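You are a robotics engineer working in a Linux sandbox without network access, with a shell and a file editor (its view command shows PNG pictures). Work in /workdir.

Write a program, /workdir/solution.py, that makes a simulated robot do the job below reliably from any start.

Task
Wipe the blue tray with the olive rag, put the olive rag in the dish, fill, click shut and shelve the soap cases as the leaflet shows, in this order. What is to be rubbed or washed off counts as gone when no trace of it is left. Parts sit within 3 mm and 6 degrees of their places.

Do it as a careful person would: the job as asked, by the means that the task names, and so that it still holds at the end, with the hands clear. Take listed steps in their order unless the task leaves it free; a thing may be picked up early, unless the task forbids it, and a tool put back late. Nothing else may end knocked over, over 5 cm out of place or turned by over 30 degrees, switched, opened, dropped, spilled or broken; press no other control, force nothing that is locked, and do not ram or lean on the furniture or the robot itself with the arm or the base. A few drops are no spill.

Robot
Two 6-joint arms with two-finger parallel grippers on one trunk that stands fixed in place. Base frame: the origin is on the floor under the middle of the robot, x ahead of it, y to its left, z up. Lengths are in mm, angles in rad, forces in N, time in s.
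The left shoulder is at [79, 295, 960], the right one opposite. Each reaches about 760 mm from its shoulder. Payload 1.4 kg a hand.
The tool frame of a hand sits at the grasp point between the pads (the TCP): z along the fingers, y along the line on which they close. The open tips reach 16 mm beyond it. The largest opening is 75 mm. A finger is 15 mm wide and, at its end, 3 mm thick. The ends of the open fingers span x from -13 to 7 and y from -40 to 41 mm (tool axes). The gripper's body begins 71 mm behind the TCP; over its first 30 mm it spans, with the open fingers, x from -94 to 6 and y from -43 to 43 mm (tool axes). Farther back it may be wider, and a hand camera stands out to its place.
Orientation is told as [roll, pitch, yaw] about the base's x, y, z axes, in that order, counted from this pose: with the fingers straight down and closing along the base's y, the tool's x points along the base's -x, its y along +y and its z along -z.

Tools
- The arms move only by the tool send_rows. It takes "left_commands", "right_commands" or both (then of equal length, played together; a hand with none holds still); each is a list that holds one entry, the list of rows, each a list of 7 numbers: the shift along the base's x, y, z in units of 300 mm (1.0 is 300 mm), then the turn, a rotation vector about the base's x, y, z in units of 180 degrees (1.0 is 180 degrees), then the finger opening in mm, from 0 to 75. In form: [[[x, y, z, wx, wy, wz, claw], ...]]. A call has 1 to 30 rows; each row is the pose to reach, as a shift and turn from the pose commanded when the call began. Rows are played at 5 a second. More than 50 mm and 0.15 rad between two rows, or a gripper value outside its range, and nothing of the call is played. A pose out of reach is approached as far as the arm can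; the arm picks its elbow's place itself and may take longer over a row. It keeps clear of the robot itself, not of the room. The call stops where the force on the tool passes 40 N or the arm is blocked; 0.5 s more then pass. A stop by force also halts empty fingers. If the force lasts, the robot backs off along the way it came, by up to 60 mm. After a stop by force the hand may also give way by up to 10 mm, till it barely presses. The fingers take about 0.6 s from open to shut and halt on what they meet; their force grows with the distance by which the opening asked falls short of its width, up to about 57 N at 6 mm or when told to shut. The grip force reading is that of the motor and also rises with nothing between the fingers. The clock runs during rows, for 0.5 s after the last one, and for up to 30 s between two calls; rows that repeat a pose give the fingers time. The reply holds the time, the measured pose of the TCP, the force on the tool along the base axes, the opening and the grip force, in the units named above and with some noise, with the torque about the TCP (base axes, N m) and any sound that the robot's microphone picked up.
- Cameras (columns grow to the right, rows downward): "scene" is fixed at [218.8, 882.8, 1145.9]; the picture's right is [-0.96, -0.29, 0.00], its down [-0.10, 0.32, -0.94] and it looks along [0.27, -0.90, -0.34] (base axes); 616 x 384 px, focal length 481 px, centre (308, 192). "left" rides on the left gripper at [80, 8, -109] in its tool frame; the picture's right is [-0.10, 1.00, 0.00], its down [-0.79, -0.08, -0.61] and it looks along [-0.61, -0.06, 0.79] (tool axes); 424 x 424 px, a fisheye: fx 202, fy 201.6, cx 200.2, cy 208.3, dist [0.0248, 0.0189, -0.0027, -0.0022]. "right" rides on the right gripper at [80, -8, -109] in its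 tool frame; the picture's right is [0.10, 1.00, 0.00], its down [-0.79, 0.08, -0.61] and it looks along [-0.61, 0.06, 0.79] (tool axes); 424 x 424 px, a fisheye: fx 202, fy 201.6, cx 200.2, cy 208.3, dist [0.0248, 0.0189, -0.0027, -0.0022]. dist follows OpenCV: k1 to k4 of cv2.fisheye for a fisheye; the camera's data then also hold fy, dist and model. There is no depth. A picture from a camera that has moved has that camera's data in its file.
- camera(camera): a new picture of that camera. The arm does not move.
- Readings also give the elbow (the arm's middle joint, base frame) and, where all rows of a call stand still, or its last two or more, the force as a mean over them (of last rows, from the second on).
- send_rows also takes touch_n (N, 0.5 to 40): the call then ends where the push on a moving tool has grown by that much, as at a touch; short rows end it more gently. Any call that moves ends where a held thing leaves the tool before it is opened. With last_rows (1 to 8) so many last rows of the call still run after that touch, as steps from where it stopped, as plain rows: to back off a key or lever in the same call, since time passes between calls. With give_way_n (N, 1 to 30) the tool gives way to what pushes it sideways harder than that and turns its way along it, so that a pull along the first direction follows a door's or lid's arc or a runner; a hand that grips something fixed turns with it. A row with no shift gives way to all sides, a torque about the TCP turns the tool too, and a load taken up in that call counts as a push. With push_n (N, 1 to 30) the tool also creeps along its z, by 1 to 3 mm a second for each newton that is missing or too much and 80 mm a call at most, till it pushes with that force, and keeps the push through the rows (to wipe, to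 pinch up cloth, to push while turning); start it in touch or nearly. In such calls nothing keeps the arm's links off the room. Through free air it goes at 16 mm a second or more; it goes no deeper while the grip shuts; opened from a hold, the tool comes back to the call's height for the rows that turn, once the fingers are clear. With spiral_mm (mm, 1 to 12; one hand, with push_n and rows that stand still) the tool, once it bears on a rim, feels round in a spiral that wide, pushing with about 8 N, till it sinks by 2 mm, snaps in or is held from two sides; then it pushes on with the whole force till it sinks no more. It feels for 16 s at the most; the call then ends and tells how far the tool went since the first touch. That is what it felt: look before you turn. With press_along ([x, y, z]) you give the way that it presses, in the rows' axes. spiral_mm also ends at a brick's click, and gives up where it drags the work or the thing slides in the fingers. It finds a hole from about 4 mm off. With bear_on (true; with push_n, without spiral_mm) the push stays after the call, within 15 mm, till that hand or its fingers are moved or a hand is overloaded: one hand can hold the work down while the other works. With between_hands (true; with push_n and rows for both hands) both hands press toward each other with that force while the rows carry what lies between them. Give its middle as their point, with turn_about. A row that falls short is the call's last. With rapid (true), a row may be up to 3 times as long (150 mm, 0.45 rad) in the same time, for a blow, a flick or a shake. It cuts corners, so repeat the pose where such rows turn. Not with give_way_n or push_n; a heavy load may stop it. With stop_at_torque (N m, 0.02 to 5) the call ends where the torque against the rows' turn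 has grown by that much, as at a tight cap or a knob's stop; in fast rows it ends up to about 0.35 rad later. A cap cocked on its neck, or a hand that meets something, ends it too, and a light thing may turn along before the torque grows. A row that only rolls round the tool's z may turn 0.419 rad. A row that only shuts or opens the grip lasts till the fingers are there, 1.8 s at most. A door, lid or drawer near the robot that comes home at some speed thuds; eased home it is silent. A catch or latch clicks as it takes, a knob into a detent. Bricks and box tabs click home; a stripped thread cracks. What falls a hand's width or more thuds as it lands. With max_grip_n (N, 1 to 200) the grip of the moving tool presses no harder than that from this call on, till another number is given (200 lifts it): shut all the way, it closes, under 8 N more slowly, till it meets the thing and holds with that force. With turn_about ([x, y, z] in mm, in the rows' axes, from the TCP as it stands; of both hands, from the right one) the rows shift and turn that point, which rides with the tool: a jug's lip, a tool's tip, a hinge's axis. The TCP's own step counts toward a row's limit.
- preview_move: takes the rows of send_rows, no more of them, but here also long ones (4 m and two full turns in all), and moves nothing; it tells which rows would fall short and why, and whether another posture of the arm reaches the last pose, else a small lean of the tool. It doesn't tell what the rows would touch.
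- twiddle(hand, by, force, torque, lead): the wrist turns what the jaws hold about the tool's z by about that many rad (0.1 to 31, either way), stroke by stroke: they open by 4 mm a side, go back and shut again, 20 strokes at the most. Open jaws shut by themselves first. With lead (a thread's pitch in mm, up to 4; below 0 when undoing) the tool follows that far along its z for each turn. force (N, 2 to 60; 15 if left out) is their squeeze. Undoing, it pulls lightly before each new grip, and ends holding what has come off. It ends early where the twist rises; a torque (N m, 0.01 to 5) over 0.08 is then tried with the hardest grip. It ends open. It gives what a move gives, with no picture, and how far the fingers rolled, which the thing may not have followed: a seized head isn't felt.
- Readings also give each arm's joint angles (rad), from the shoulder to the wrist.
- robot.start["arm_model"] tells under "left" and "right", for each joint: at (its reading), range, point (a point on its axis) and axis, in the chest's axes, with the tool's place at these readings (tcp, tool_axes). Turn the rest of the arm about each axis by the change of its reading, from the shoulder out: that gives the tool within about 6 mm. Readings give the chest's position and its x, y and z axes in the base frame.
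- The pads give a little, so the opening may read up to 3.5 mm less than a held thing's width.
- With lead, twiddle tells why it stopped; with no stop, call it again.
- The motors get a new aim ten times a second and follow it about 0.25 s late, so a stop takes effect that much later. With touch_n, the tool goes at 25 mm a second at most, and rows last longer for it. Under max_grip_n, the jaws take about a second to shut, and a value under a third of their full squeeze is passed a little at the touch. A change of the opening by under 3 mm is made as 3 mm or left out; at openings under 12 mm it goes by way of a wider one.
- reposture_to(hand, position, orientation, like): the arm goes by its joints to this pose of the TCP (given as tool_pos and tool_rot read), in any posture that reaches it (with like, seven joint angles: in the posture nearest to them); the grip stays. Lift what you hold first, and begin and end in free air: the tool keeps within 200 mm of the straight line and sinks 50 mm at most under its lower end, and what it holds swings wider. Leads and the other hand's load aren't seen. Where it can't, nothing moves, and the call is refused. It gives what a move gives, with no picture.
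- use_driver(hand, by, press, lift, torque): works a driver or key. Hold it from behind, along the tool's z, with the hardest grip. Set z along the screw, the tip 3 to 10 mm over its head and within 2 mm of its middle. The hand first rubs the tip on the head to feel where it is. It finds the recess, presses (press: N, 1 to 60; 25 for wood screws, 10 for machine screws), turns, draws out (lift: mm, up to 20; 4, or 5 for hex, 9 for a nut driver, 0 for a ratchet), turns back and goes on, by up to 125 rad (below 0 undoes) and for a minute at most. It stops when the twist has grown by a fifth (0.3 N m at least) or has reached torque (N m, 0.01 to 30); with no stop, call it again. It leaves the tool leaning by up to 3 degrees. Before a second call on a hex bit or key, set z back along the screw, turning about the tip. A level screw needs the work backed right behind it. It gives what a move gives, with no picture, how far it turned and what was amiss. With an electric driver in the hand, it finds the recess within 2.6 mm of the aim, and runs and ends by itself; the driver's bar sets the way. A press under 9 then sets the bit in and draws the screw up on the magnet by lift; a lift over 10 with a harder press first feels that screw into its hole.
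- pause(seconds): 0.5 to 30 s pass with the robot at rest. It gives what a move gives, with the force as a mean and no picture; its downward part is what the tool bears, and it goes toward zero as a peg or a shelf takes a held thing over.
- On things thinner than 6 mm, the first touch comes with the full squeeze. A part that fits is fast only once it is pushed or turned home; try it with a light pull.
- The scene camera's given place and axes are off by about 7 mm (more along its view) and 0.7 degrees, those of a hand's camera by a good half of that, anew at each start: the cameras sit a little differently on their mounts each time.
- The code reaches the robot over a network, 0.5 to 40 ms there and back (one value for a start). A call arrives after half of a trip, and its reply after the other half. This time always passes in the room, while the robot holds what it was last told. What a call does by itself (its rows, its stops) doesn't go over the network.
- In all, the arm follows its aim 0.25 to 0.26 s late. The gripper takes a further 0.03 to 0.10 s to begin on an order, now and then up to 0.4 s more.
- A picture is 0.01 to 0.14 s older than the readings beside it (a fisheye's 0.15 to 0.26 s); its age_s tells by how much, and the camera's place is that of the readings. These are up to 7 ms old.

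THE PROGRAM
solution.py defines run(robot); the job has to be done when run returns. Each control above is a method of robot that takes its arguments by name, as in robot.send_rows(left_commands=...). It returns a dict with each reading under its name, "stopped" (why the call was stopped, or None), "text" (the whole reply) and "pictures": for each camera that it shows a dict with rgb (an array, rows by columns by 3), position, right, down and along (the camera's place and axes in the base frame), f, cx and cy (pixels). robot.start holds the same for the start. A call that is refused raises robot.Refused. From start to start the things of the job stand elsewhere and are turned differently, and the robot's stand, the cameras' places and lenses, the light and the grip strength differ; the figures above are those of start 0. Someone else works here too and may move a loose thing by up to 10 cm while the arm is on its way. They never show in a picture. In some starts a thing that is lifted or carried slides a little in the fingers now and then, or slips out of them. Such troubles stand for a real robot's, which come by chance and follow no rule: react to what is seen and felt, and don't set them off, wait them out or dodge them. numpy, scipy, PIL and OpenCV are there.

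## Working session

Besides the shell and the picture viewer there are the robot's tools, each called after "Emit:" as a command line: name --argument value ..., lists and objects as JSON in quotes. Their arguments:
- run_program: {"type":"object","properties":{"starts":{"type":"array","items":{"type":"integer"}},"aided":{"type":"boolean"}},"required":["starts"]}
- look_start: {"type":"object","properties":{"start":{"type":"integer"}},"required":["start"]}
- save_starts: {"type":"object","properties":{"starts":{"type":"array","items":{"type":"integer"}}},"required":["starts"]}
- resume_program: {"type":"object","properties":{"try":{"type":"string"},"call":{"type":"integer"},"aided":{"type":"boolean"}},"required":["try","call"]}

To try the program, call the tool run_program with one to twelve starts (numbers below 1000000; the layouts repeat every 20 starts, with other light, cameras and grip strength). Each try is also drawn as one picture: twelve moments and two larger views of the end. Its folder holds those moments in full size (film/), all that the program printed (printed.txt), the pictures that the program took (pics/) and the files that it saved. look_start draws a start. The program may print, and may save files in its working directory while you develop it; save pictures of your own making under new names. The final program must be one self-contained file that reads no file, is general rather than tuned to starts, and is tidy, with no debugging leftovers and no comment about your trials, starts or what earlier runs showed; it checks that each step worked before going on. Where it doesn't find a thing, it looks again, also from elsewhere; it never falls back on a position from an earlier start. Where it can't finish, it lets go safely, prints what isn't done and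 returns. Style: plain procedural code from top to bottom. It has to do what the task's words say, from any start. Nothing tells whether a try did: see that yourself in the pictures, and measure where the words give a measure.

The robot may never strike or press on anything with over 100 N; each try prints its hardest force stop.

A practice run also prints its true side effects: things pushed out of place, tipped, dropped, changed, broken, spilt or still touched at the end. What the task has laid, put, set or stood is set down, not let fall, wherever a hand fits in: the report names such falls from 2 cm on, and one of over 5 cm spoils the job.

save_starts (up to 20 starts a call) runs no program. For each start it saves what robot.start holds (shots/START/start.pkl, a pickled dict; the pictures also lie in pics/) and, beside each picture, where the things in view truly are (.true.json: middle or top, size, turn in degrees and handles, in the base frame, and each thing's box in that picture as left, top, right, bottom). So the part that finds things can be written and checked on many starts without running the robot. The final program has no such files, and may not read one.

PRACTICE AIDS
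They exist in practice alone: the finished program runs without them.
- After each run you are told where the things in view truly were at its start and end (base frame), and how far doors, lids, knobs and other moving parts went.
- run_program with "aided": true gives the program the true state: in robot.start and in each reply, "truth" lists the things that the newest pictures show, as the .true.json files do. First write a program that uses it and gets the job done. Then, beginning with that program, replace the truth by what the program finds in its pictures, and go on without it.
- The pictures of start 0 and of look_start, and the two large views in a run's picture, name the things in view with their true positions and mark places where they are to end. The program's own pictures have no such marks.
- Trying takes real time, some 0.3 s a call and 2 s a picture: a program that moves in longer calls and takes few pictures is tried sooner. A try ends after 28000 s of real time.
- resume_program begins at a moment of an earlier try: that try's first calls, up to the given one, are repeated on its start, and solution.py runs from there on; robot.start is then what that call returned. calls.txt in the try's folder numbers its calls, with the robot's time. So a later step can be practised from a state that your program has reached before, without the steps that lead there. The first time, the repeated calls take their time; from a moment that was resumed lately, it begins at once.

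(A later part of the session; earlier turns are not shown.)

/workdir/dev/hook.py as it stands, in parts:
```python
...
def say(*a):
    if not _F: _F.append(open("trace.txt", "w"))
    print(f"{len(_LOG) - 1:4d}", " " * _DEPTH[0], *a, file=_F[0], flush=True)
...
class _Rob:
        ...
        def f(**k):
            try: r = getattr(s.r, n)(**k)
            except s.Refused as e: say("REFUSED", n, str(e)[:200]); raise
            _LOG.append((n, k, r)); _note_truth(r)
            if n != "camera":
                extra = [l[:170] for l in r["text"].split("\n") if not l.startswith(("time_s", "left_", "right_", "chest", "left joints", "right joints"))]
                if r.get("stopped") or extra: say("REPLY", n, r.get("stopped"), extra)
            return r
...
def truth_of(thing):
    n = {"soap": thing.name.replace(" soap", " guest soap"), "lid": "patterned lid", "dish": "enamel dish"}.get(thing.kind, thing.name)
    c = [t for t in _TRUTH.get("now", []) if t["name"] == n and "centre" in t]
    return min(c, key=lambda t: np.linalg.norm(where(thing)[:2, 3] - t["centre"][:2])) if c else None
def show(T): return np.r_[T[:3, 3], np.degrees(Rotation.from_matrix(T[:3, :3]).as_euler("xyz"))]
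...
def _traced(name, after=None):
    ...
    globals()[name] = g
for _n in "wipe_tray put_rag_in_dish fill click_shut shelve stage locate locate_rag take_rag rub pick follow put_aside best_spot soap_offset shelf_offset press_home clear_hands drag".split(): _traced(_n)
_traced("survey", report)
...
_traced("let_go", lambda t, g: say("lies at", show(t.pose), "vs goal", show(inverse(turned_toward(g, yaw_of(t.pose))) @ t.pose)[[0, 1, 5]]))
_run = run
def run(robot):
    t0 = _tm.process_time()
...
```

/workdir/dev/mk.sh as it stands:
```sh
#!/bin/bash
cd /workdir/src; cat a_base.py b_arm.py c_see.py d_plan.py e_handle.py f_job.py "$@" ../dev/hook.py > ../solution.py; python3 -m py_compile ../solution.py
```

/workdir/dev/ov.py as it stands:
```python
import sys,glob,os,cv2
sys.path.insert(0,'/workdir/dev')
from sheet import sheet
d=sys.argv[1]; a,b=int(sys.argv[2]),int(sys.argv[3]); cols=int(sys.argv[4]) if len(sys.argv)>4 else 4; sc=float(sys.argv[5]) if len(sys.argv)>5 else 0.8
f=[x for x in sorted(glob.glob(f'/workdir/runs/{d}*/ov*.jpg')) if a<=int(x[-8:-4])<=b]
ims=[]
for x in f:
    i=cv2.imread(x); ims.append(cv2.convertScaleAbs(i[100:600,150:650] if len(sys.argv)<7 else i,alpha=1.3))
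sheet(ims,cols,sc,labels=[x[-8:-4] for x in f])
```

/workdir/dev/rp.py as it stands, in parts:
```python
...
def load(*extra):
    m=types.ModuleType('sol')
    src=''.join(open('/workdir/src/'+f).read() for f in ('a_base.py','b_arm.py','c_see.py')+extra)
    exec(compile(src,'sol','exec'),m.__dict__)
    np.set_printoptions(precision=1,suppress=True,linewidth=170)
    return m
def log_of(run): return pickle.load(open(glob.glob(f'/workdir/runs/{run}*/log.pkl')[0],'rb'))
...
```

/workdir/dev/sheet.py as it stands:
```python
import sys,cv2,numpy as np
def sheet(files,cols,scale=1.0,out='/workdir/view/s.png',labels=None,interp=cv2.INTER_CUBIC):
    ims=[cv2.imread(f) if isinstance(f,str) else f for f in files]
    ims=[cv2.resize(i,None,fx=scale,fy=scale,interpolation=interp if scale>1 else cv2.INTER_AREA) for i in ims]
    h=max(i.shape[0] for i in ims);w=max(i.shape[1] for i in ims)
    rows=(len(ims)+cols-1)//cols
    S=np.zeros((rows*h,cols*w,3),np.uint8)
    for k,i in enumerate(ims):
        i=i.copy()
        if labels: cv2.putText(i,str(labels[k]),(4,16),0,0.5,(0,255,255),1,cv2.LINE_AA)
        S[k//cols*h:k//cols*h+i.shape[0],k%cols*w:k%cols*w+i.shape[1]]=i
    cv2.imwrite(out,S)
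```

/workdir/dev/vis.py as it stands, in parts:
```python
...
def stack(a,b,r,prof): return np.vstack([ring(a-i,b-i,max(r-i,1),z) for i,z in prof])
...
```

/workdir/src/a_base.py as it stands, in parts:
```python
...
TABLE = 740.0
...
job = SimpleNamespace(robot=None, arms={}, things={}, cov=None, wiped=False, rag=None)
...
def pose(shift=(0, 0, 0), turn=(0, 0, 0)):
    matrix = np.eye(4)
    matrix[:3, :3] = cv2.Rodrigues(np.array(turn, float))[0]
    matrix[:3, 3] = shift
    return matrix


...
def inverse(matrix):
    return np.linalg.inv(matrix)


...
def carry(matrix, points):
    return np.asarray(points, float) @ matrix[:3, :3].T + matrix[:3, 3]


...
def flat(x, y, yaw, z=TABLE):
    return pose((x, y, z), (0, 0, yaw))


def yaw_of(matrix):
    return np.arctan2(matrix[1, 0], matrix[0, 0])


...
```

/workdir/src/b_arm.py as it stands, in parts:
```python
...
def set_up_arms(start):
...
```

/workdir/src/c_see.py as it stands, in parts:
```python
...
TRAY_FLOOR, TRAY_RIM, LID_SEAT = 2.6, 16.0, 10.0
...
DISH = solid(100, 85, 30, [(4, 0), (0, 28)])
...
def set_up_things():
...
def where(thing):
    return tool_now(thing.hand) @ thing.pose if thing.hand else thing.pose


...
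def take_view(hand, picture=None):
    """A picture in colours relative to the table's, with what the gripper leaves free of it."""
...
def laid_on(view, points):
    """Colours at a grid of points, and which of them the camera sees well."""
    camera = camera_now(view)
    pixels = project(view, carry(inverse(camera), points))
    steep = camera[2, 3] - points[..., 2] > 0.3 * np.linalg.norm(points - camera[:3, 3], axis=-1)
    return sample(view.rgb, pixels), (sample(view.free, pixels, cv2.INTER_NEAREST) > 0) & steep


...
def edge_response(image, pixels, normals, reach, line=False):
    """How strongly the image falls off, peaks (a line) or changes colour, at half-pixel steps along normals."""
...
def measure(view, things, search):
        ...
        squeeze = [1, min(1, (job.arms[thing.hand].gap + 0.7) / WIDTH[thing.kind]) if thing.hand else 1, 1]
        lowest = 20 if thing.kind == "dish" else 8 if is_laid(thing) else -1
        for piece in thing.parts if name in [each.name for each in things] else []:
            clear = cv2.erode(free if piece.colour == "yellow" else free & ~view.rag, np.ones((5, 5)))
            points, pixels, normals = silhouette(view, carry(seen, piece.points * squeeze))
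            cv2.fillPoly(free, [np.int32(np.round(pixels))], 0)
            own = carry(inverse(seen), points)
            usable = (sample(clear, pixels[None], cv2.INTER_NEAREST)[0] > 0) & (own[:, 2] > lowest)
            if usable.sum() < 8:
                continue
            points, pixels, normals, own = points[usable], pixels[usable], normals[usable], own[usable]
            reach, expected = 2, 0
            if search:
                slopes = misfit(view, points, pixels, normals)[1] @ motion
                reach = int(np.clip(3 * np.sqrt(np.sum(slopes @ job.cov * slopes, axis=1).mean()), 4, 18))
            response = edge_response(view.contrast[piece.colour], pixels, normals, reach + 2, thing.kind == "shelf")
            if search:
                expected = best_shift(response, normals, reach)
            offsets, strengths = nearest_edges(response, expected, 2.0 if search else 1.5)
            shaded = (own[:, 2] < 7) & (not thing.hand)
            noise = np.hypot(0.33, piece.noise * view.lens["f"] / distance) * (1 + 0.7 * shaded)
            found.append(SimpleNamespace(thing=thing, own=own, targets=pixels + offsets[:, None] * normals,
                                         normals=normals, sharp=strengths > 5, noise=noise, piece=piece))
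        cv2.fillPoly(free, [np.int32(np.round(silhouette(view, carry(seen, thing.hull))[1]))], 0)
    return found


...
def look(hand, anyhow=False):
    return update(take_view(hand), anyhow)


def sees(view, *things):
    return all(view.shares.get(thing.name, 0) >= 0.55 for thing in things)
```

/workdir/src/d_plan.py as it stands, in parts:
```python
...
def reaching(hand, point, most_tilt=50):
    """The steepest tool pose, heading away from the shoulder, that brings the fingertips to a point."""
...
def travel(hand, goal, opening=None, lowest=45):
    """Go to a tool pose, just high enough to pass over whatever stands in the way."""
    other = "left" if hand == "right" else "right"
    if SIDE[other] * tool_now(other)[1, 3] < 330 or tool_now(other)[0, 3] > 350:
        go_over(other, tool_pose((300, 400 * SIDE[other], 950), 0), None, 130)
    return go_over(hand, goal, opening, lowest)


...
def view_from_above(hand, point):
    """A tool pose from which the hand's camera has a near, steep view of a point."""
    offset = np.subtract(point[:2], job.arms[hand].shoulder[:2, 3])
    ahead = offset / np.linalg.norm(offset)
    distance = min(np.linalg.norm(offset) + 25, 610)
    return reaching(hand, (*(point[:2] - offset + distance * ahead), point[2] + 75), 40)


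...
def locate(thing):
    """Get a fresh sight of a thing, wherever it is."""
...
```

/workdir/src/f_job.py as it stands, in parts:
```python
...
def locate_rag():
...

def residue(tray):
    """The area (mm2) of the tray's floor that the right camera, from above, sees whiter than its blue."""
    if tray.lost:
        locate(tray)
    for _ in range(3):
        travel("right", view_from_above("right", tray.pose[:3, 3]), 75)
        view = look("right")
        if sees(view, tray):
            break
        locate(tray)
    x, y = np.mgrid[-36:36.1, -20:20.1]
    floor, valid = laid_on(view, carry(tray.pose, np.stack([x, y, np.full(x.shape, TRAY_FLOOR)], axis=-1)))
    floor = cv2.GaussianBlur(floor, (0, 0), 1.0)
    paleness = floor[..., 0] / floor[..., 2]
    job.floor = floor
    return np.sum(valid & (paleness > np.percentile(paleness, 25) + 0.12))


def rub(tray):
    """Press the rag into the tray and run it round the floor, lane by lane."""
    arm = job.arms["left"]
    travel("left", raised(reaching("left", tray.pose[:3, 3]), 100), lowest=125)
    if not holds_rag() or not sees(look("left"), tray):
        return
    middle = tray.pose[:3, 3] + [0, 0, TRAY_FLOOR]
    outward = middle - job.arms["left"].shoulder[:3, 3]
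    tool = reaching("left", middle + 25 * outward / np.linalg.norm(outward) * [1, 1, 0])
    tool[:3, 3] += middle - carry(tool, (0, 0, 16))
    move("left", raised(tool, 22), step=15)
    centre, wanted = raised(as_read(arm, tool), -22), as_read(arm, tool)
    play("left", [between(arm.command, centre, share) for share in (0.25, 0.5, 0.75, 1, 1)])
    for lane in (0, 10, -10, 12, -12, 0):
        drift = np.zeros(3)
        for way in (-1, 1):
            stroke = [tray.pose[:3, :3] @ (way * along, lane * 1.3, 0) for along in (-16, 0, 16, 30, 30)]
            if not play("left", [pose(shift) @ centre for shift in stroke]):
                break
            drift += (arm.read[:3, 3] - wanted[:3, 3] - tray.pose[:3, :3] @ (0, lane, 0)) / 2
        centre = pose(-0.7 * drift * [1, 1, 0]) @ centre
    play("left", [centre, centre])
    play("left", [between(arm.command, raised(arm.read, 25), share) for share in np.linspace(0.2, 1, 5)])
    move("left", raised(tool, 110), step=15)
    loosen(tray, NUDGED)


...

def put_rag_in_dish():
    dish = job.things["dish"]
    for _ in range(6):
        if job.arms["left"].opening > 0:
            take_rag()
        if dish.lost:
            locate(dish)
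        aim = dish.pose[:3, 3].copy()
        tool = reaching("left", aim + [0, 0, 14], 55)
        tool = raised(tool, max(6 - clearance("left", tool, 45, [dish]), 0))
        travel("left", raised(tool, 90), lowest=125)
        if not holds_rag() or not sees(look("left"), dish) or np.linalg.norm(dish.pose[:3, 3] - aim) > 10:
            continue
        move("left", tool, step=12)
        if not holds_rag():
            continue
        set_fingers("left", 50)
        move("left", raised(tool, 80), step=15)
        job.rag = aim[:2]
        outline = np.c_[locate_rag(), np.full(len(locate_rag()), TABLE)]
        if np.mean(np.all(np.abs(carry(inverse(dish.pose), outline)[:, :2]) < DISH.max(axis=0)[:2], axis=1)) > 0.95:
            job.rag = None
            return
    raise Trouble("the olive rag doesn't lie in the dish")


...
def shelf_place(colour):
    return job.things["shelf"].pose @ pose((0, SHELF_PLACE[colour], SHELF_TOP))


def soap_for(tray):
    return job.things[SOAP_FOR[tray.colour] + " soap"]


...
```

View /workdir/view/s.png

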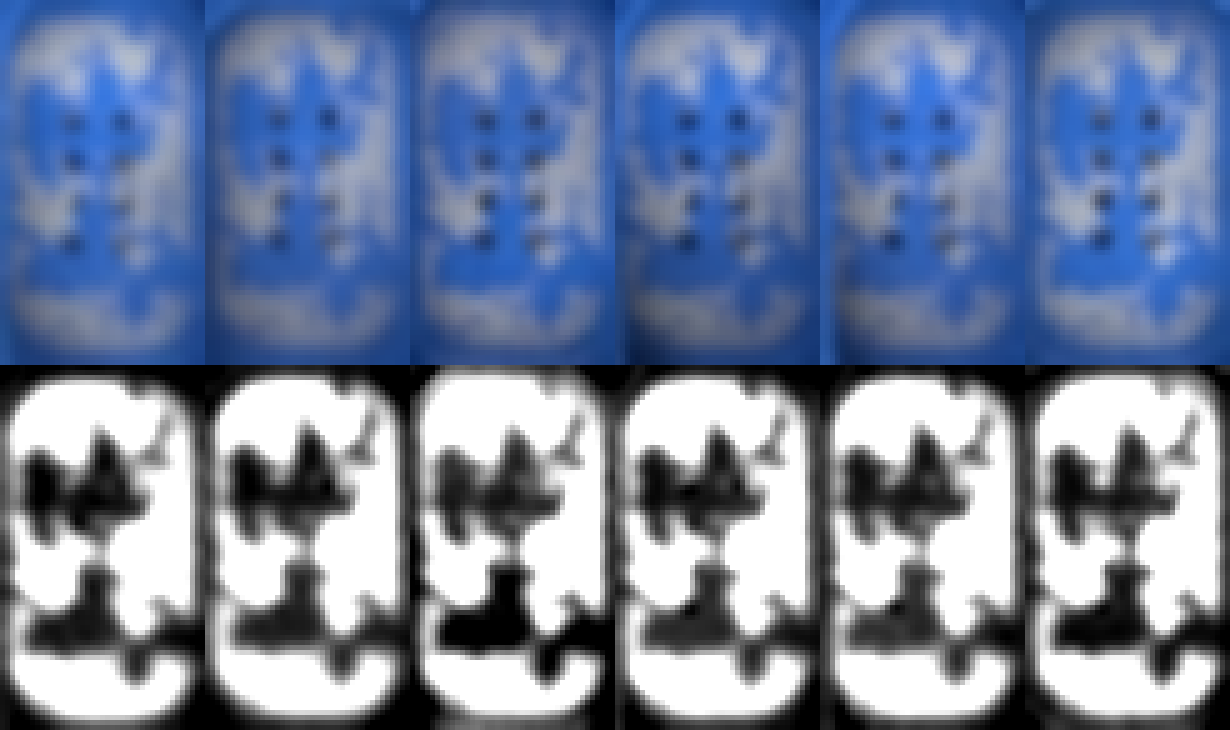

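```bash
cd /workdir && python3 - <<'E'
s=open('src/f_job.py').read()
a=s.index('def residue(tray):'); b=s.index('def rub(tray):')
s=s[:a]+'''def pale_patches(view, tray):
    """Which square millimetres of the tray's floor look whiter than its blue, or aren't seen."""
    x, y = np.mgrid[-33:33.1, -17:17.1]
    floor, valid = laid_on(view, carry(tray.pose, np.stack([x, y, np.full(x.shape, TRAY_FLOOR)], axis=-1)))
    red, _, blue = cv2.split(cv2.GaussianBlur(floor, (0, 0), 1.0))
    paleness = (red - min(np.percentile(red / blue, 40), 0.35) * blue) / np.median(blue)
    job.floor = floor
    drains = (np.abs(x) < 15) & (np.abs(np.abs(y) - 5) < 2.5)
    level_part = np.hypot(np.maximum(np.abs(x) - 21, 0), np.maximum(np.abs(y) - 5, 0)) < 12
    return level_part & (~valid | (paleness > 0.06 + 0.1 * drains))


def residue(tray):
    """The area (mm2) of dirt in the tray. A gleam moves with the camera, so two views must agree."""
    traces = True
    for aside in ((0, 0, 0), (-30, -45, 10), (-45, 25, 0)):
        if tray.lost:
            locate(tray)
        travel("right", view_from_above("right", tray.pose[:3, 3] + aside), 75)
        view = look("right")
        if sees(view, tray):
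            traces = traces & pale_patches(view, tray)
            if not traces.any():
                break
    return np.inf if traces is True else traces.sum()


'''+s[b:]
s=s.replace('''        outline = np.c_[locate_rag(), np.full(len(locate_rag()), TABLE)]
''','''        outline = np.insert(locate_rag(), 2, TABLE, axis=1)
''')
open('src/f_job.py','w').write(s)
E
dev/mk.sh
```

```text
(no output)
```

Emit:
run_program --starts '[5]' --aided true

```text
start 5: the program ran to its end; ended at 371 s after 285 calls; force stops 0; side effects: none; picture: runs/011_start5/film.png
truly, at the start (base frame, mm): olive rag middle [471.0, 307.0, 745.0], its own corners [[546.0, 374.0, 742.0], [521.0, 228.0, 745.0], [487.0, 227.0, 741.0], [531.0, 365.0, 756.0]], 54% lying open; blue tray middle [468.0, -78.0, 748.0], turned -127.0 degrees; dish top [689.0, 274.0, 744.0], turned -109.0 degrees; white guest soap middle [509.0, -308.0, 750.0], turned -93.0 degrees; pink tray middle [474.0, 30.0, 748.0], turned -87.0 degrees; yellow guest soap middle [582.0, -417.0, 750.0], turned -119.0 degrees; green tray middle [429.0, 175.0, 748.0], turned -69.0 degrees; purple guest soap middle [677.0, -375.0, 750.0], turned -67.0 degrees; patterned lid middle [394.0, -182.0, 752.0], turned -116.0 degrees; patterned lid middle [483.0, -399.0, 752.0], turned -91.0 degrees; patterned lid middle [474.0, -480.0, 752.0], turned -98.0 degrees
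truly, at the end (base frame, mm): olive rag middle [673.0, 270.0, 751.0], its own corners [[754.0, 326.0, 749.0], [719.0, 197.0, 754.0], [685.0, 198.0, 753.0], [733.0, 316.0, 766.0]], 52% lying open; blue tray middle [467.0, -84.0, 748.0], turned -125.0 degrees; dish top [689.0, 274.0, 744.0], turned -109.0 degrees; white guest soap middle [467.0, -85.0, 753.0], turned -125.0 degrees; pink tray middle [474.0, 31.0, 748.0], turned -87.0 degrees; yellow guest soap middle [474.0, 29.0, 753.0], turned -87.0 degrees; green tray middle [391.0, 84.0, 748.0], turned -30.0 degrees; purple guest soap middle [677.0, -375.0, 750.0], turned -67.0 degrees; patterned lid middle [394.0, -182.0, 752.0], turned -116.0 degrees; patterned lid middle [483.0, -399.0, 752.0], turned -91.0 degrees; patterned lid middle [474.0, -480.0, 752.0], turned -98.0 degrees
Stopped: the soap doesn't lie in the middle of the green tray. Not done: fill the green case; click the blue case shut; click the pink case shut; click the green case shut; shelve the blue case; shelve the pink case; shelve the green case.
```

```bash
cd /workdir && sed -n '22,400p' runs/011_start5/trace.txt | cut -c1-200 | grep -v 'look [lr] *$' | head -150
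```

```text
  20   > locate_rag
  22    look l  LOST shelf 
  22   < locate_rag array(261, 2)
  22   > stage blue tray
  22   > take_rag
  22    > locate_rag
  24    < locate_rag array(249, 2)
  28    look l shelf:0.69  
  32   > rub blue tray
  52   > residue blue tray
  55   < residue 0
  55  > put_rag_in_dish
  64   > locate_rag
  66   < locate_rag array(299, 2)
  66   > take_rag
  66    > locate_rag
  68    < locate_rag array(297, 2)
  84   > locate_rag
  86   < locate_rag array(278, 2)
  86  > fill blue
  86   > stage blue tray
  86   > pick white soap [right tilt 10 x -2 cost 0 head -1>-34]
  99    look r white:0.92  
  99   < pick True
  99   > bring white soap [right tilt 10 x -2 cost 0 head -1>-34]  blue tray 5.03
 103    look r white:0.98  
 105    look r white:0.97 lid2:0.77  
 107    look r white:0.94 lid2:0.63  
 109    look r white:0.93 lid2:0.74  
 117    look r white:0.95 lid2:0.74  
 117   < bring True
 117   vs goal [ 0.5  0.1  4.4 -0.2 -0.2  0. ] hover 5.0 gap 37.4
 117   > let_go white soap [464.2 -82.7 742.6  -0.    0.  -34.2]
 122   lies at [464.9 -82.8 742.6  -0.    0.  -35.2] vs goal [ 0.7  0.3 -1. ]
 122   > soap_offset blue tray
 122    > locate blue tray
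 124    < locate view
 124   < soap_offset 1.88
 124   > pick white soap [right tilt 10 x -2 cost 0 head -35>-34]
 128    look r lid2:0.78  
 130    look r lid2:0.64  
 134    look r white:0.97  
 134   < pick True
 134   > bring white soap [right tilt 10 x -2 cost 0 head -35>-34]  blue tray 1.50
 137    look r white:0.92  
 139    look r white:0.95  
 141    look r white:0.97 lid2:0.72  
 143    look r white:1.00 lid2:0.63 lid3:0.79  
 143   < bring True
 143   vs goal [-0.3 -0.3  1.1 -0.3 -0.2 -0.1] hover 1.5 gap 37.8
 143   > let_go white soap [461.9 -84.2 742.7  -0.    0.  -35.2]
 148   lies at [461.6 -84.6 742.7  -0.    0.  -35.4] vs goal [ 0.  -0.5 -0.2]
 148   > soap_offset blue tray
 148    > locate blue tray
 150    < locate view
 150   < soap_offset 1.34
 150  > fill pink
 150   > stage pink tray
 150   > pick yellow soap [right tilt 15 x -3 cost 7 head -29>3]
 154    look r purpl:0.77  
 156    look r purpl:0.72  
 160    look r yello:1.00 purpl:0.69  
 160   < pick True
 160   > bring yellow soap [right tilt 15 x -3 cost 7 head -29>3]  pink tray 7.05
 165    look r yello:0.98  
 167    look r yello:0.98  
 169    look r yello:1.00  
 172    look r yello:0.98 green:0.73  
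 172   < bring True
 172   vs goal [-0.4 -0.8  5.8 -0.5 -0.3  0.1] hover 7.0 gap 37.8
 172   > let_go yellow soap [468.1  30.7 742.6  -0.    0.1   2.8]
 177   lies at [467.8  29.9 742.6   0.    0.    3.4] vs goal [-0.4 -0.8  0.6]
 177   > soap_offset pink tray
 177    > locate pink tray
 181     look l bluet:0.80 lid2:0.64  
 181    < locate view
 181   < soap_offset 1.02
 181  > fill green
 181   > stage green tray
 181    > best_spot green tray 
 181    < best_spot [385.  84. 740.   0.   0.  60.] 42.82
 181    > pick green tray [left tilt 10 x -2 cost 0 head 21>60]
 192     look l green:0.97  
 192    < pick True
 192    > bring green tray [left tilt 10 x -2 cost 0 head 21>60]   5.00
 195     look l green:0.94  
 197     look l green:0.86  
 199     look l green:0.97  JUMP green tray:[ 0.3 -0.   1.  -0.2  2.5 -0.3]
 199    < bring True
 199    vs goal [ 1.6  1.6  5.1 -0.1  2.5 -0.2] hover 5.0 gap 55.7
 200    > let_go green tray [385.  84. 740.   0.   0.  60.]
 205    lies at [385.4  85.  740.    0.    0.   59.9] vs goal [ 1.1  0.1 -0.1]
 205   > pick purple soap [right tilt 40 x -6 cost 30 head 23>60]
 209    look r shelf:0.72 purpl:0.76  
 211    look r  LOST shelf,purple soap 
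 212   < pick False
 212   > soap_offset green tray
 212    > locate purple soap
 214     look r purpl:0.70 LOST shelf 
 214    < locate view
 214   < soap_offset inf
 214   > stage green tray
 214   > pick purple soap [right tilt 40 x -6 cost 30 head 24>60]
 216    look r purpl:0.77 LOST shelf 
 218    look r purpl:0.68 LOST shelf 
 220    look r  LOST shelf,purple soap 
 221   < pick False
 221   > soap_offset green tray
 221    > locate purple soap
 224     look r purpl:0.77 LOST shelf 
 224    < locate view
 224   < soap_offset inf
 224   > stage green tray
 224   > pick purple soap [right tilt 40 x -6 cost 30 head 24>60]
 226    look r shelf:0.75  
 228    look r purpl:0.66 LOST shelf 
 230    look r  LOST shelf,purple soap 
 231   < pick False
 231   > soap_offset green tray
 231    > locate purple soap
 233     look r purpl:0.68 LOST shelf 
 233    < locate view
 233   < soap_offset inf
 233   > stage green tray
 233   > pick purple soap [right tilt 40 x -6 cost 30 head 25>60]
 235    look r purpl:0.68 LOST shelf 
 237    look r purpl:0.59 LOST shelf 
 239    look r  LOST shelf,purple soap 
 240   < pick False
 240   > soap_offset green tray
 240    > locate purple soap
 243     look r purpl:0.75 LOST shelf 
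 243    < locate view
 243   < soap_offset inf
 243   > stage green tray
 243   > pick purple soap [right tilt 40 x -6 cost 30 head 24>60]
 245    look r shelf:0.70 purpl:0.77  
 247    look r purpl:0.69 LOST shelf 
 249    look r  LOST shelf,purple soap 
 250   < pick False
 250   > soap_offset green tray
 250    > locate purple soap
 253     look r purpl:0.79 LOST shelf 
 253    < locate view
 253   < soap_offset inf
 253   > stage green tray
 253   > pick purple soap [right tilt 40 x -6 cost 30 head 24>60]
 255    look r shelf:0.70 purpl:0.77  
 257    look r purpl:0.66 LOST shelf 
 259    look r  LOST shelf,purple soap 
```

```bash
cd /workdir && python3 dev/ov.py 011 205 214 4 0.8; cp view/s.png view/a.png; python3 dev/ov.py 011 57 124 6 0.53
```

```text
(no output)
```

View /workdir/view/a.png

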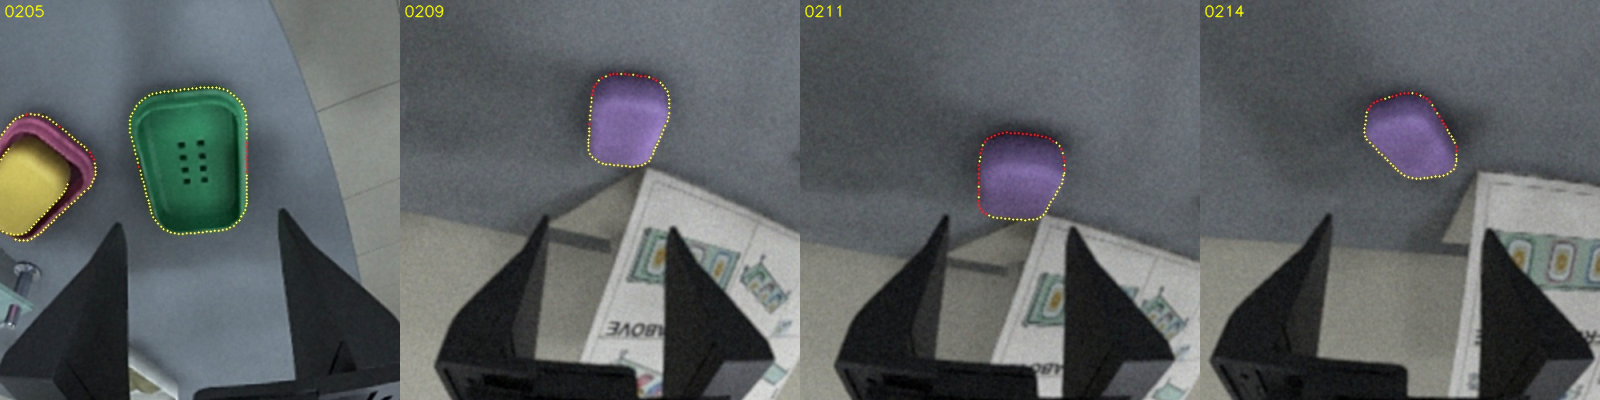

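View /workdir/view/s.png

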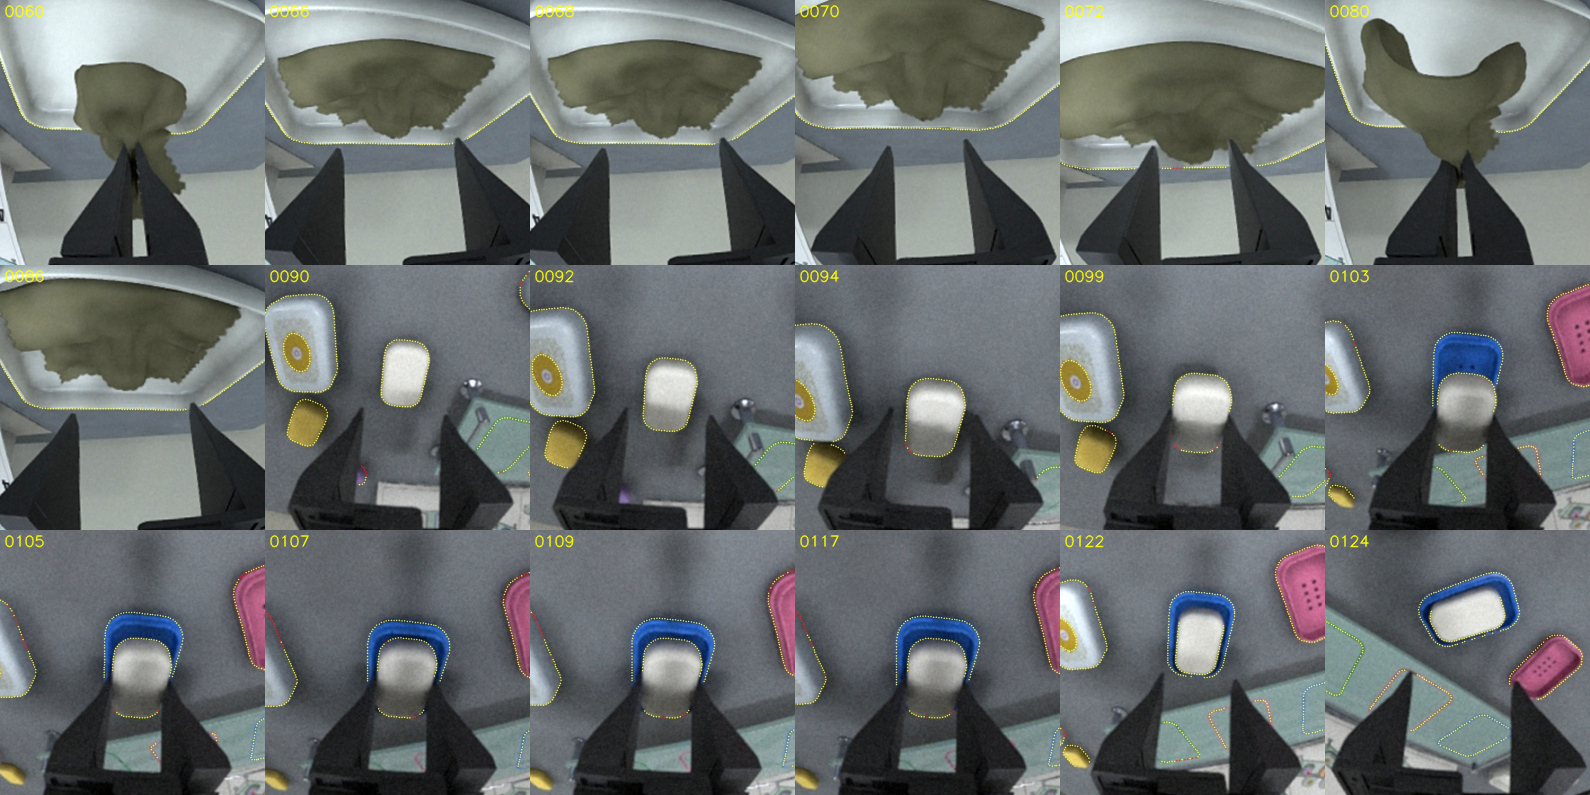

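```bash
cd /workdir && cat > /tmp/n.py <<'E'
import sys,pickle,glob,numpy as np,cv2
sys.path.insert(0,'dev')
import rp
m=rp.load()
for s in range(20):
    st=pickle.load(open(f'shots/{s}/start.pkl','rb'))
    m.job.arms={};m.job.things={};m.set_up_things();m.set_up_arms(st)
    out=[]
    for h in ('left','right'):
        v=m.take_view(h,st['pictures'][h])
        rng=np.random.default_rng(0); px=rng.uniform([110,60],[300,240],(300,2)); a=rng.uniform(0,6.3,300); n=np.c_[np.cos(a),np.sin(a)]
        out.append([np.median(np.abs(m.edge_response(v.contrast[c],px,n,3)))*1.48 for c in ('blue','pink','yellow','purple','white')]+[m.job.arms[h].gain.mean()])
    print(s,np.round(out,1).tolist())
L=rp.log_of('011')
for i in (124,150,181):
    print([ (t['name'][:8],t['centre'],t['yaw']) for t in L[i][2]['truth'] if t['name'][:4] in('blue','whit','pink','yell')])
E
python3 /tmp/n.py
```

```text
0 [[0.5, 0.5, 0.4000000059604645, 0.4000000059604645, 1.399999976158142, 0.8999999761581421], [0.800000011920929, 0.699999988079071, 0.699999988079071, 0.699999988079071, 1.7999999523162842, 0.8999999761581421]]
1 [[0.8999999761581421, 0.800000011920929, 0.699999988079071, 0.699999988079071, 1.7999999523162842, 1.100000023841858], [0.5, 0.4000000059604645, 0.4000000059604645, 0.4000000059604645, 1.100000023841858, 0.8999999761581421]]
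2 [[0.800000011920929, 0.800000011920929, 0.6000000238418579, 0.699999988079071, 1.7000000476837158, 0.8999999761581421], [0.8999999761581421, 0.8999999761581421, 0.800000011920929, 0.800000011920929, 1.899999976158142, 1.0]]
3 [[0.5, 0.4000000059604645, 0.4000000059604645, 0.4000000059604645, 1.100000023841858, 1.0], [0.4000000059604645, 0.4000000059604645, 0.4000000059604645, 0.4000000059604645, 1.0, 1.0]]
4 [[1.0, 0.800000011920929, 0.800000011920929, 0.800000011920929, 2.0, 1.0], [0.800000011920929, 0.699999988079071, 0.699999988079071, 0.6000000238418579, 1.7000000476837158, 1.100000023841858]]
5 [[0.6000000238418579, 0.6000000238418579, 0.5, 0.5, 1.399999976158142, 0.8999999761581421], [1.100000023841858, 1.0, 0.8999999761581421, 0.8999999761581421, 2.0999999046325684, 1.0]]
6 [[0.5, 0.5, 0.4000000059604645, 0.4000000059604645, 1.2000000476837158, 0.8999999761581421], [0.5, 0.4000000059604645, 0.4000000059604645, 0.4000000059604645, 1.100000023841858, 0.699999988079071]]
7 [[0.4000000059604645, 0.4000000059604645, 0.4000000059604645, 0.4000000059604645, 1.2000000476837158, 0.8999999761581421], [0.6000000238418579, 0.5, 0.5, 0.5, 1.5, 0.8999999761581421]]
8 [[0.5, 0.5, 0.5, 0.4000000059604645, 1.2000000476837158, 1.0], [0.8999999761581421, 0.800000011920929, 0.800000011920929, 0.699999988079071, 1.7999999523162842, 0.800000011920929]]
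9 [[0.800000011920929, 0.699999988079071, 0.6000000238418579, 0.6000000238418579, 1.7999999523162842, 1.2000000476837158], [0.800000011920929, 0.6000000238418579, 0.6000000238418579, 0.6000000238418579, 1.600000023841858, 1.100000023841858]]
10 [[1.0, 1.0, 0.8999999761581421, 0.8999999761581421, 2.200000047683716, 1.100000023841858], [0.699999988079071, 0.6000000238418579, 0.6000000238418579, 0.6000000238418579, 1.5, 1.0]]
11 [[0.8999999761581421, 0.8999999761581421, 0.699999988079071, 0.800000011920929, 2.0, 1.100000023841858], [1.100000023841858, 1.0, 1.0, 0.8999999761581421, 2.200000047683716, 1.100000023841858]]
12 [[1.0, 0.800000011920929, 0.8999999761581421, 0.8999999761581421, 2.0, 0.8999999761581421], [0.5, 0.4000000059604645, 0.4000000059604645, 0.4000000059604645, 1.0, 0.8999999761581421]]
13 [[0.800000011920929, 0.699999988079071, 0.6000000238418579, 0.699999988079071, 1.7000000476837158, 0.8999999761581421], [0.699999988079071, 0.6000000238418579, 0.6000000238418579, 0.5, 1.5, 1.0]]
14 [[0.8999999761581421, 0.800000011920929, 0.699999988079071, 0.699999988079071, 1.7000000476837158, 0.8999999761581421], [0.4000000059604645, 0.4000000059604645, 0.30000001192092896, 0.30000001192092896, 0.8999999761581421, 1.0]]
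15 [[0.4000000059604645, 0.4000000059604645, 0.30000001192092896, 0.4000000059604645, 1.100000023841858, 0.8999999761581421], [0.4000000059604645, 0.30000001192092896, 0.30000001192092896, 0.30000001192092896, 1.0, 0.8999999761581421]]
16 [[0.4000000059604645, 0.4000000059604645, 0.30000001192092896, 0.30000001192092896, 1.0, 0.8999999761581421], [0.699999988079071, 0.699999988079071, 0.6000000238418579, 0.6000000238418579, 1.600000023841858, 1.100000023841858]]
17 [[0.699999988079071, 0.6000000238418579, 0.5, 0.5, 1.600000023841858, 1.0], [0.699999988079071, 0.6000000238418579, 0.6000000238418579, 0.6000000238418579, 1.600000023841858, 0.8999999761581421]]
18 [[0.800000011920929, 0.800000011920929, 0.699999988079071, 0.699999988079071, 1.7000000476837158, 0.8999999761581421], [0.800000011920929, 0.699999988079071, 0.6000000238418579, 0.6000000238418579, 1.899999976158142, 0.8999999761581421]]
19 [[0.4000000059604645, 0.4000000059604645, 0.30000001192092896, 0.30000001192092896, 1.2000000476837158, 0.800000011920929], [0.800000011920929, 0.699999988079071, 0.6000000238418579, 0.6000000238418579, 1.600000023841858, 1.0]]
[('blue tra', [469.0, -82.0, 748.0], -124.0), ('white gu', [471.0, -83.0, 753.0], -125.0), ('pink tra', [474.0, 30.0, 748.0], -87.0), ('yellow g', [582.0, -417.0, 750.0], -119.0)]
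[('blue tra', [467.0, -84.0, 748.0], -125.0), ('white gu', [467.0, -85.0, 753.0], -125.0), ('pink tra', [474.0, 30.0, 748.0], -87.0), ('yellow g', [582.0, -417.0, 750.0], -119.0)]
[('blue tra', [467.0, -84.0, 748.0], -125.0), ('white gu', [467.0, -85.0, 753.0], -125.0), ('pink tra', [474.0, 31.0, 748.0], -87.0), ('yellow g', [474.0, 29.0, 753.0], -87.0)]
```

```bash
cd /workdir && python3 - <<'E'
s=open('src/c_see.py').read()
s=s.replace('''            if usable.sum() < 8:
                continue
''','''            if thing.kind == "shelf":
                usable &= -points @ seen[:3, 2] > 0.4 * np.linalg.norm(points, axis=1)
            if usable.sum() < 8:
                continue
''')
s=s.replace('''            found.append(SimpleNamespace(thing=thing, own=own, targets=pixels + offsets[:, None] * normals,
                                         normals=normals, sharp=strengths > 5, noise=noise, piece=piece))''','''            found.append(SimpleNamespace(thing=thing, own=own, targets=pixels + offsets[:, None] * normals,
                                         normals=normals, noise=noise,
                                         sharp=strengths > (5 if piece.colour == "white" else 3)))''')
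open('src/c_see.py','w').write(s)
s=open('src/f_job.py').read()
s=s.replace('''        aim = dish.pose[:3, 3].copy()
        tool = reaching("left", aim + [0, 0, 14], 55)
''','''        aim = dish.pose[:3, 3].copy()
        tool = reaching("left", aim + [10, 0, 14], 55)
''')
s=s.replace('''        outline = np.insert(locate_rag(), 2, TABLE, axis=1)
        if np.mean(np.all(np.abs(carry(inverse(dish.pose), outline)[:, :2]) < DISH.max(axis=0)[:2], axis=1)) > 0.95:
            job.rag = None
            return
''','''        if rag_overhang(dish) < 20:
            job.rag = None
            return
''')
s=s.replace('''def put_rag_in_dish():''','''def rag_overhang(dish):
    """How far (mm) the rag seems to reach beyond the dish's rim."""
    outline = carry(inverse(dish.pose), np.insert(locate_rag(), 2, TABLE, axis=1))
    return np.max(np.abs(outline[:, :2]) - DISH.max(axis=0)[:2])


def put_rag_in_dish():''')
open('src/f_job.py','w').write(s)
s=open('dev/hook.py').read()
s=s.replace("best_spot soap_offset shelf_offset","best_spot rag_overhang")
s=s.replace('''_run = run
''','''def _true_rel(tray):
    a, b = truth_of(tray), truth_of(soap_for(tray))
    if a and b: say("TRUE soap in tray", carry(inverse(flat(*a["centre"][:2], yaw_of(tray.pose))), b["centre"])[:2], b["centre"][2], b["yaw"] - a["yaw"], "seen", (inverse(tray.pose) @ where(soap_for(tray)))[:2, 3])
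_traced("soap_offset", _true_rel)
def _true_shelf(case):
    a = truth_of(case)
    say("SHELF seen", show(inverse(shelf_place(case.colour)) @ case.pose)[[0, 1, 5]], "true", a and (a["centre"], a["yaw"]))
_traced("shelf_offset", _true_shelf)
_run = run
''')
open('dev/hook.py','w').write(s)
E
cat > dev/t.sh <<'E'
#!/bin/bash
# t.sh RUNGLOB from to : brief trace
for d in /workdir/runs/$1*; do echo "== $d"; awk -v a=${2:-20} -v b=${3:-99999} '$1>=a && $1<=b || $1+0==0' $d/trace.txt | grep -vE "look [lr] *$|> locate_rag|< locate_rag|< locate view|< bring True|< pick True|\('err'|^ *0 " | grep -vE "look [lr] ([a-z0-9]+:[01]\.[0-9]+ ?)* *$" | sed 's/  */ /g' | cut -c1-190; done
E
chmod +x dev/t.sh; dev/mk.sh
```

```text
(no output)
```

Emit:
run_program --starts '[5]' --aided true

```text
start 5: the program ran to its end; ended at 274 s after 179 calls; force stops 0; side effects: none; picture: runs/012_start5/film.png
truly, at the start (base frame, mm): olive rag middle [471.0, 307.0, 745.0], its own corners [[546.0, 374.0, 742.0], [521.0, 228.0, 745.0], [487.0, 227.0, 741.0], [531.0, 365.0, 756.0]], 54% lying open; blue tray middle [468.0, -78.0, 748.0], turned -127.0 degrees; dish top [689.0, 274.0, 744.0], turned -109.0 degrees; white guest soap middle [509.0, -308.0, 750.0], turned -93.0 degrees; pink tray middle [474.0, 30.0, 748.0], turned -87.0 degrees; yellow guest soap middle [582.0, -417.0, 750.0], turned -119.0 degrees; green tray middle [429.0, 175.0, 748.0], turned -69.0 degrees; purple guest soap middle [677.0, -375.0, 750.0], turned -67.0 degrees; patterned lid middle [394.0, -182.0, 752.0], turned -116.0 degrees; patterned lid middle [483.0, -399.0, 752.0], turned -91.0 degrees; patterned lid middle [474.0, -480.0, 752.0], turned -98.0 degrees
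truly, at the end (base frame, mm): olive rag middle [687.0, 273.0, 752.0], its own corners [[754.0, 342.0, 746.0], [741.0, 213.0, 757.0], [721.0, 208.0, 745.0], [735.0, 335.0, 759.0]], 49% lying open; blue tray middle [292.0, -583.0, 748.0], turned -69.0 degrees; dish top [689.0, 274.0, 744.0], turned -109.0 degrees; white guest soap middle [288.0, -470.0, 750.0], turned 77.0 degrees; pink tray middle [474.0, 30.0, 748.0], turned -87.0 degrees; yellow guest soap middle [582.0, -417.0, 750.0], turned -119.0 degrees; green tray middle [429.0, 175.0, 748.0], turned -69.0 degrees; purple guest soap middle [677.0, -375.0, 750.0], turned -67.0 degrees; patterned lid middle [394.0, -182.0, 752.0], turned -116.0 degrees; patterned lid middle [483.0, -399.0, 752.0], turned -91.0 degrees; patterned lid middle [474.0, -480.0, 752.0], turned -98.0 degrees
Stopped: the blue tray can't be found. Not done: fill the blue case; fill the pink case; fill the green case; click the blue case shut; click the pink case shut; click the green case shut; shelve the blue case; shelve the pink case; shelve the green case.
```

```bash
cd /workdir && dev/t.sh 012 50 | head -150
```

```text
== /workdir/runs/012_start5
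 52 > residue blue tray
 55 < residue 0
 55 > put_rag_in_dish
 64 > rag_overhang dish
 66 < rag_overhang 32.55
 66 > take_rag
 72 look l LOST dish 
 76 > locate dish
 80 look r LOST dish 
 82 look r green:0.70 LOST dish 
 84 look r LOST dish JUMP white soap:[-0.2 -3.5 0. -0. -0. 13.5]
 86 look r bluet:0.76 LOST dish JUMP white soap:[ 0.7 3.1 -0. -0. 0. -12.6]
 88 look r LOST dish 
 90 look r LOST dish 
 100 > rag_overhang dish
 102 < rag_overhang 12.68
 102 > fill blue
 102 > stage blue tray
 102 > pick white soap [right tilt 10 x -2 cost 0 head -2>-43]
 116 > bring white soap [right tilt 10 x -2 cost 0 head -2>-43] blue tray 4.97
 133 vs goal [0.1 0.5 3.2 0.3 0.1 0. ] hover 5.0 gap 37.8
 133 > let_go white soap [461.1 -80.6 742.6 -0. 0. -43. ]
 138 look r LOST blue tray,white soap 
 138 lies at [461.5 -80.3 742.6 0. 0. -43. ] vs goal [0.1 0.5 0. ]
 138 > soap_offset blue tray
 138 > locate white soap
 140 look r white:0.76 LOST blue tray JUMP white soap:[11.5 59.4 -2.6 0. 0. -2.7]
 140 < soap_offset inf
 140 TRUE soap in tray [0. 0.] 816.0 0.0 seen [11.6 60. ]
 140 > stage blue tray
 140 > locate blue tray
 142 look r LOST blue tray,white soap 
 146 look l lid2:0.59 purpl:0.77 lid3:0.75 LOST blue tray,white soap 
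 150 look r LOST blue tray,white soap 
 152 look r shelf:0.79 green:0.79 LOST blue tray,white soap 
 154 look r pinkt:0.69 LOST blue tray,white soap 
 156 look r LOST blue tray,white soap 
 158 look r LOST blue tray,white soap 
 160 look r LOST blue tray,white soap,yellow soap 
 162 look r LOST blue tray,white soap,yellow soap 
 165 look l LOST blue tray,white soap,yellow soap 
 167 look l LOST blue tray,white soap,yellow soap 
 169 look l LOST blue tray,white soap,yellow soap 
 171 look l LOST blue tray,white soap,yellow soap 
 173 look l LOST blue tray,white soap,yellow soap 
 175 look l LOST blue tray,white soap,yellow soap 
 177 look l LOST blue tray,white soap,yellow soap 
 177 > clear_hands
 179 cpu 29.999801733
 179 shelf [584. -81.9 740. -0. -0. -6.4] 
 179 dish [682.6 275.9 740. 0. 0. 70.9] 
```

```bash
cd /workdir && python3 - <<'E'
import sys,glob,cv2
sys.path.insert(0,'dev')
from sheet import sheet
ns=[60,66,72,102,126,133,138,140]
fs=[f for f in sorted(glob.glob('runs/012_start5/ov*.jpg')) if int(f[-8:-4]) in ns or 120<int(f[-8:-4])<134]
sheet([cv2.convertScaleAbs(cv2.imread(f)[50:650,100:700],alpha=1.3) for f in fs],5,0.53,labels=[f[-8:-4] for f in fs])
import rp
L=rp.log_of('012')
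for i in range(122,139):
    n,k,r=L[i]
    if n!='camera': print(i,r['right_tool_pos'],r['right_contact_force'],r['right_finger_gap'],r['right_finger_force'],k['right_commands'][0][-1][-1])
    else: print(i,[(t['name'][:5],t['centre']) for t in r['truth'] if t['name'][:4] in('blue','whit')])
E
```

```text
122 [('blue ', [465.0, -81.0, 748.0]), ('white', [465.0, -81.0, 767.0])]
123 [465.4, -74.4, 776.7] [0.1, 0.5, 0.2] 37.8 9.2 0.0
124 [('blue ', [466.0, -80.0, 748.0]), ('white', [465.0, -81.0, 758.0])]
125 [466.3, -74.0, 777.0] [-1.8, -0.3, -0.9] 37.8 9.4 0.0
126 [468.2, -73.6, 777.4] [0.4, 1.2, 0.8] 37.8 9.1 0.0
127 [466.0, -74.5, 777.3] [0.9, -0.2, -0.9] 37.8 9.0 0.0
128 [466.9, -74.7, 777.3] [-1.0, -0.3, -1.1] 37.8 9.1 0.0
129 [466.4, -74.1, 777.2] [-1.4, -0.7, -0.2] 37.8 9.3 0.0
130 [469.0, -74.2, 775.6] [0.0, 0.8, -0.2] 37.8 9.0 0.0
131 [466.9, -74.4, 776.2] [0.7, 0.1, -0.7] 37.8 8.8 0.0
132 [467.9, -73.8, 775.6] [-0.9, 0.1, 0.1] 37.8 9.3 0.0
133 [('blue ', [467.0, -81.0, 748.0]), ('white', [468.0, -81.0, 756.0])]
134 [467.6, -73.6, 775.2] [0.0, -0.2, -0.4] 37.8 9.2 0.0
135 [467.6, -73.7, 775.3] [0.1, 0.9, -0.6] 39.0 0.0 41.0
136 [467.6, -73.7, 775.3] [0.2, -0.3, -1.5] 39.0 0.0 50.0
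137 [465.7, -75.2, 818.9] [-0.3, 0.1, -2.0] 39.0 0.0 50.0
138 [('blue ', [464.0, -82.0, 791.0]), ('white', [465.0, -82.0, 797.0])]
```

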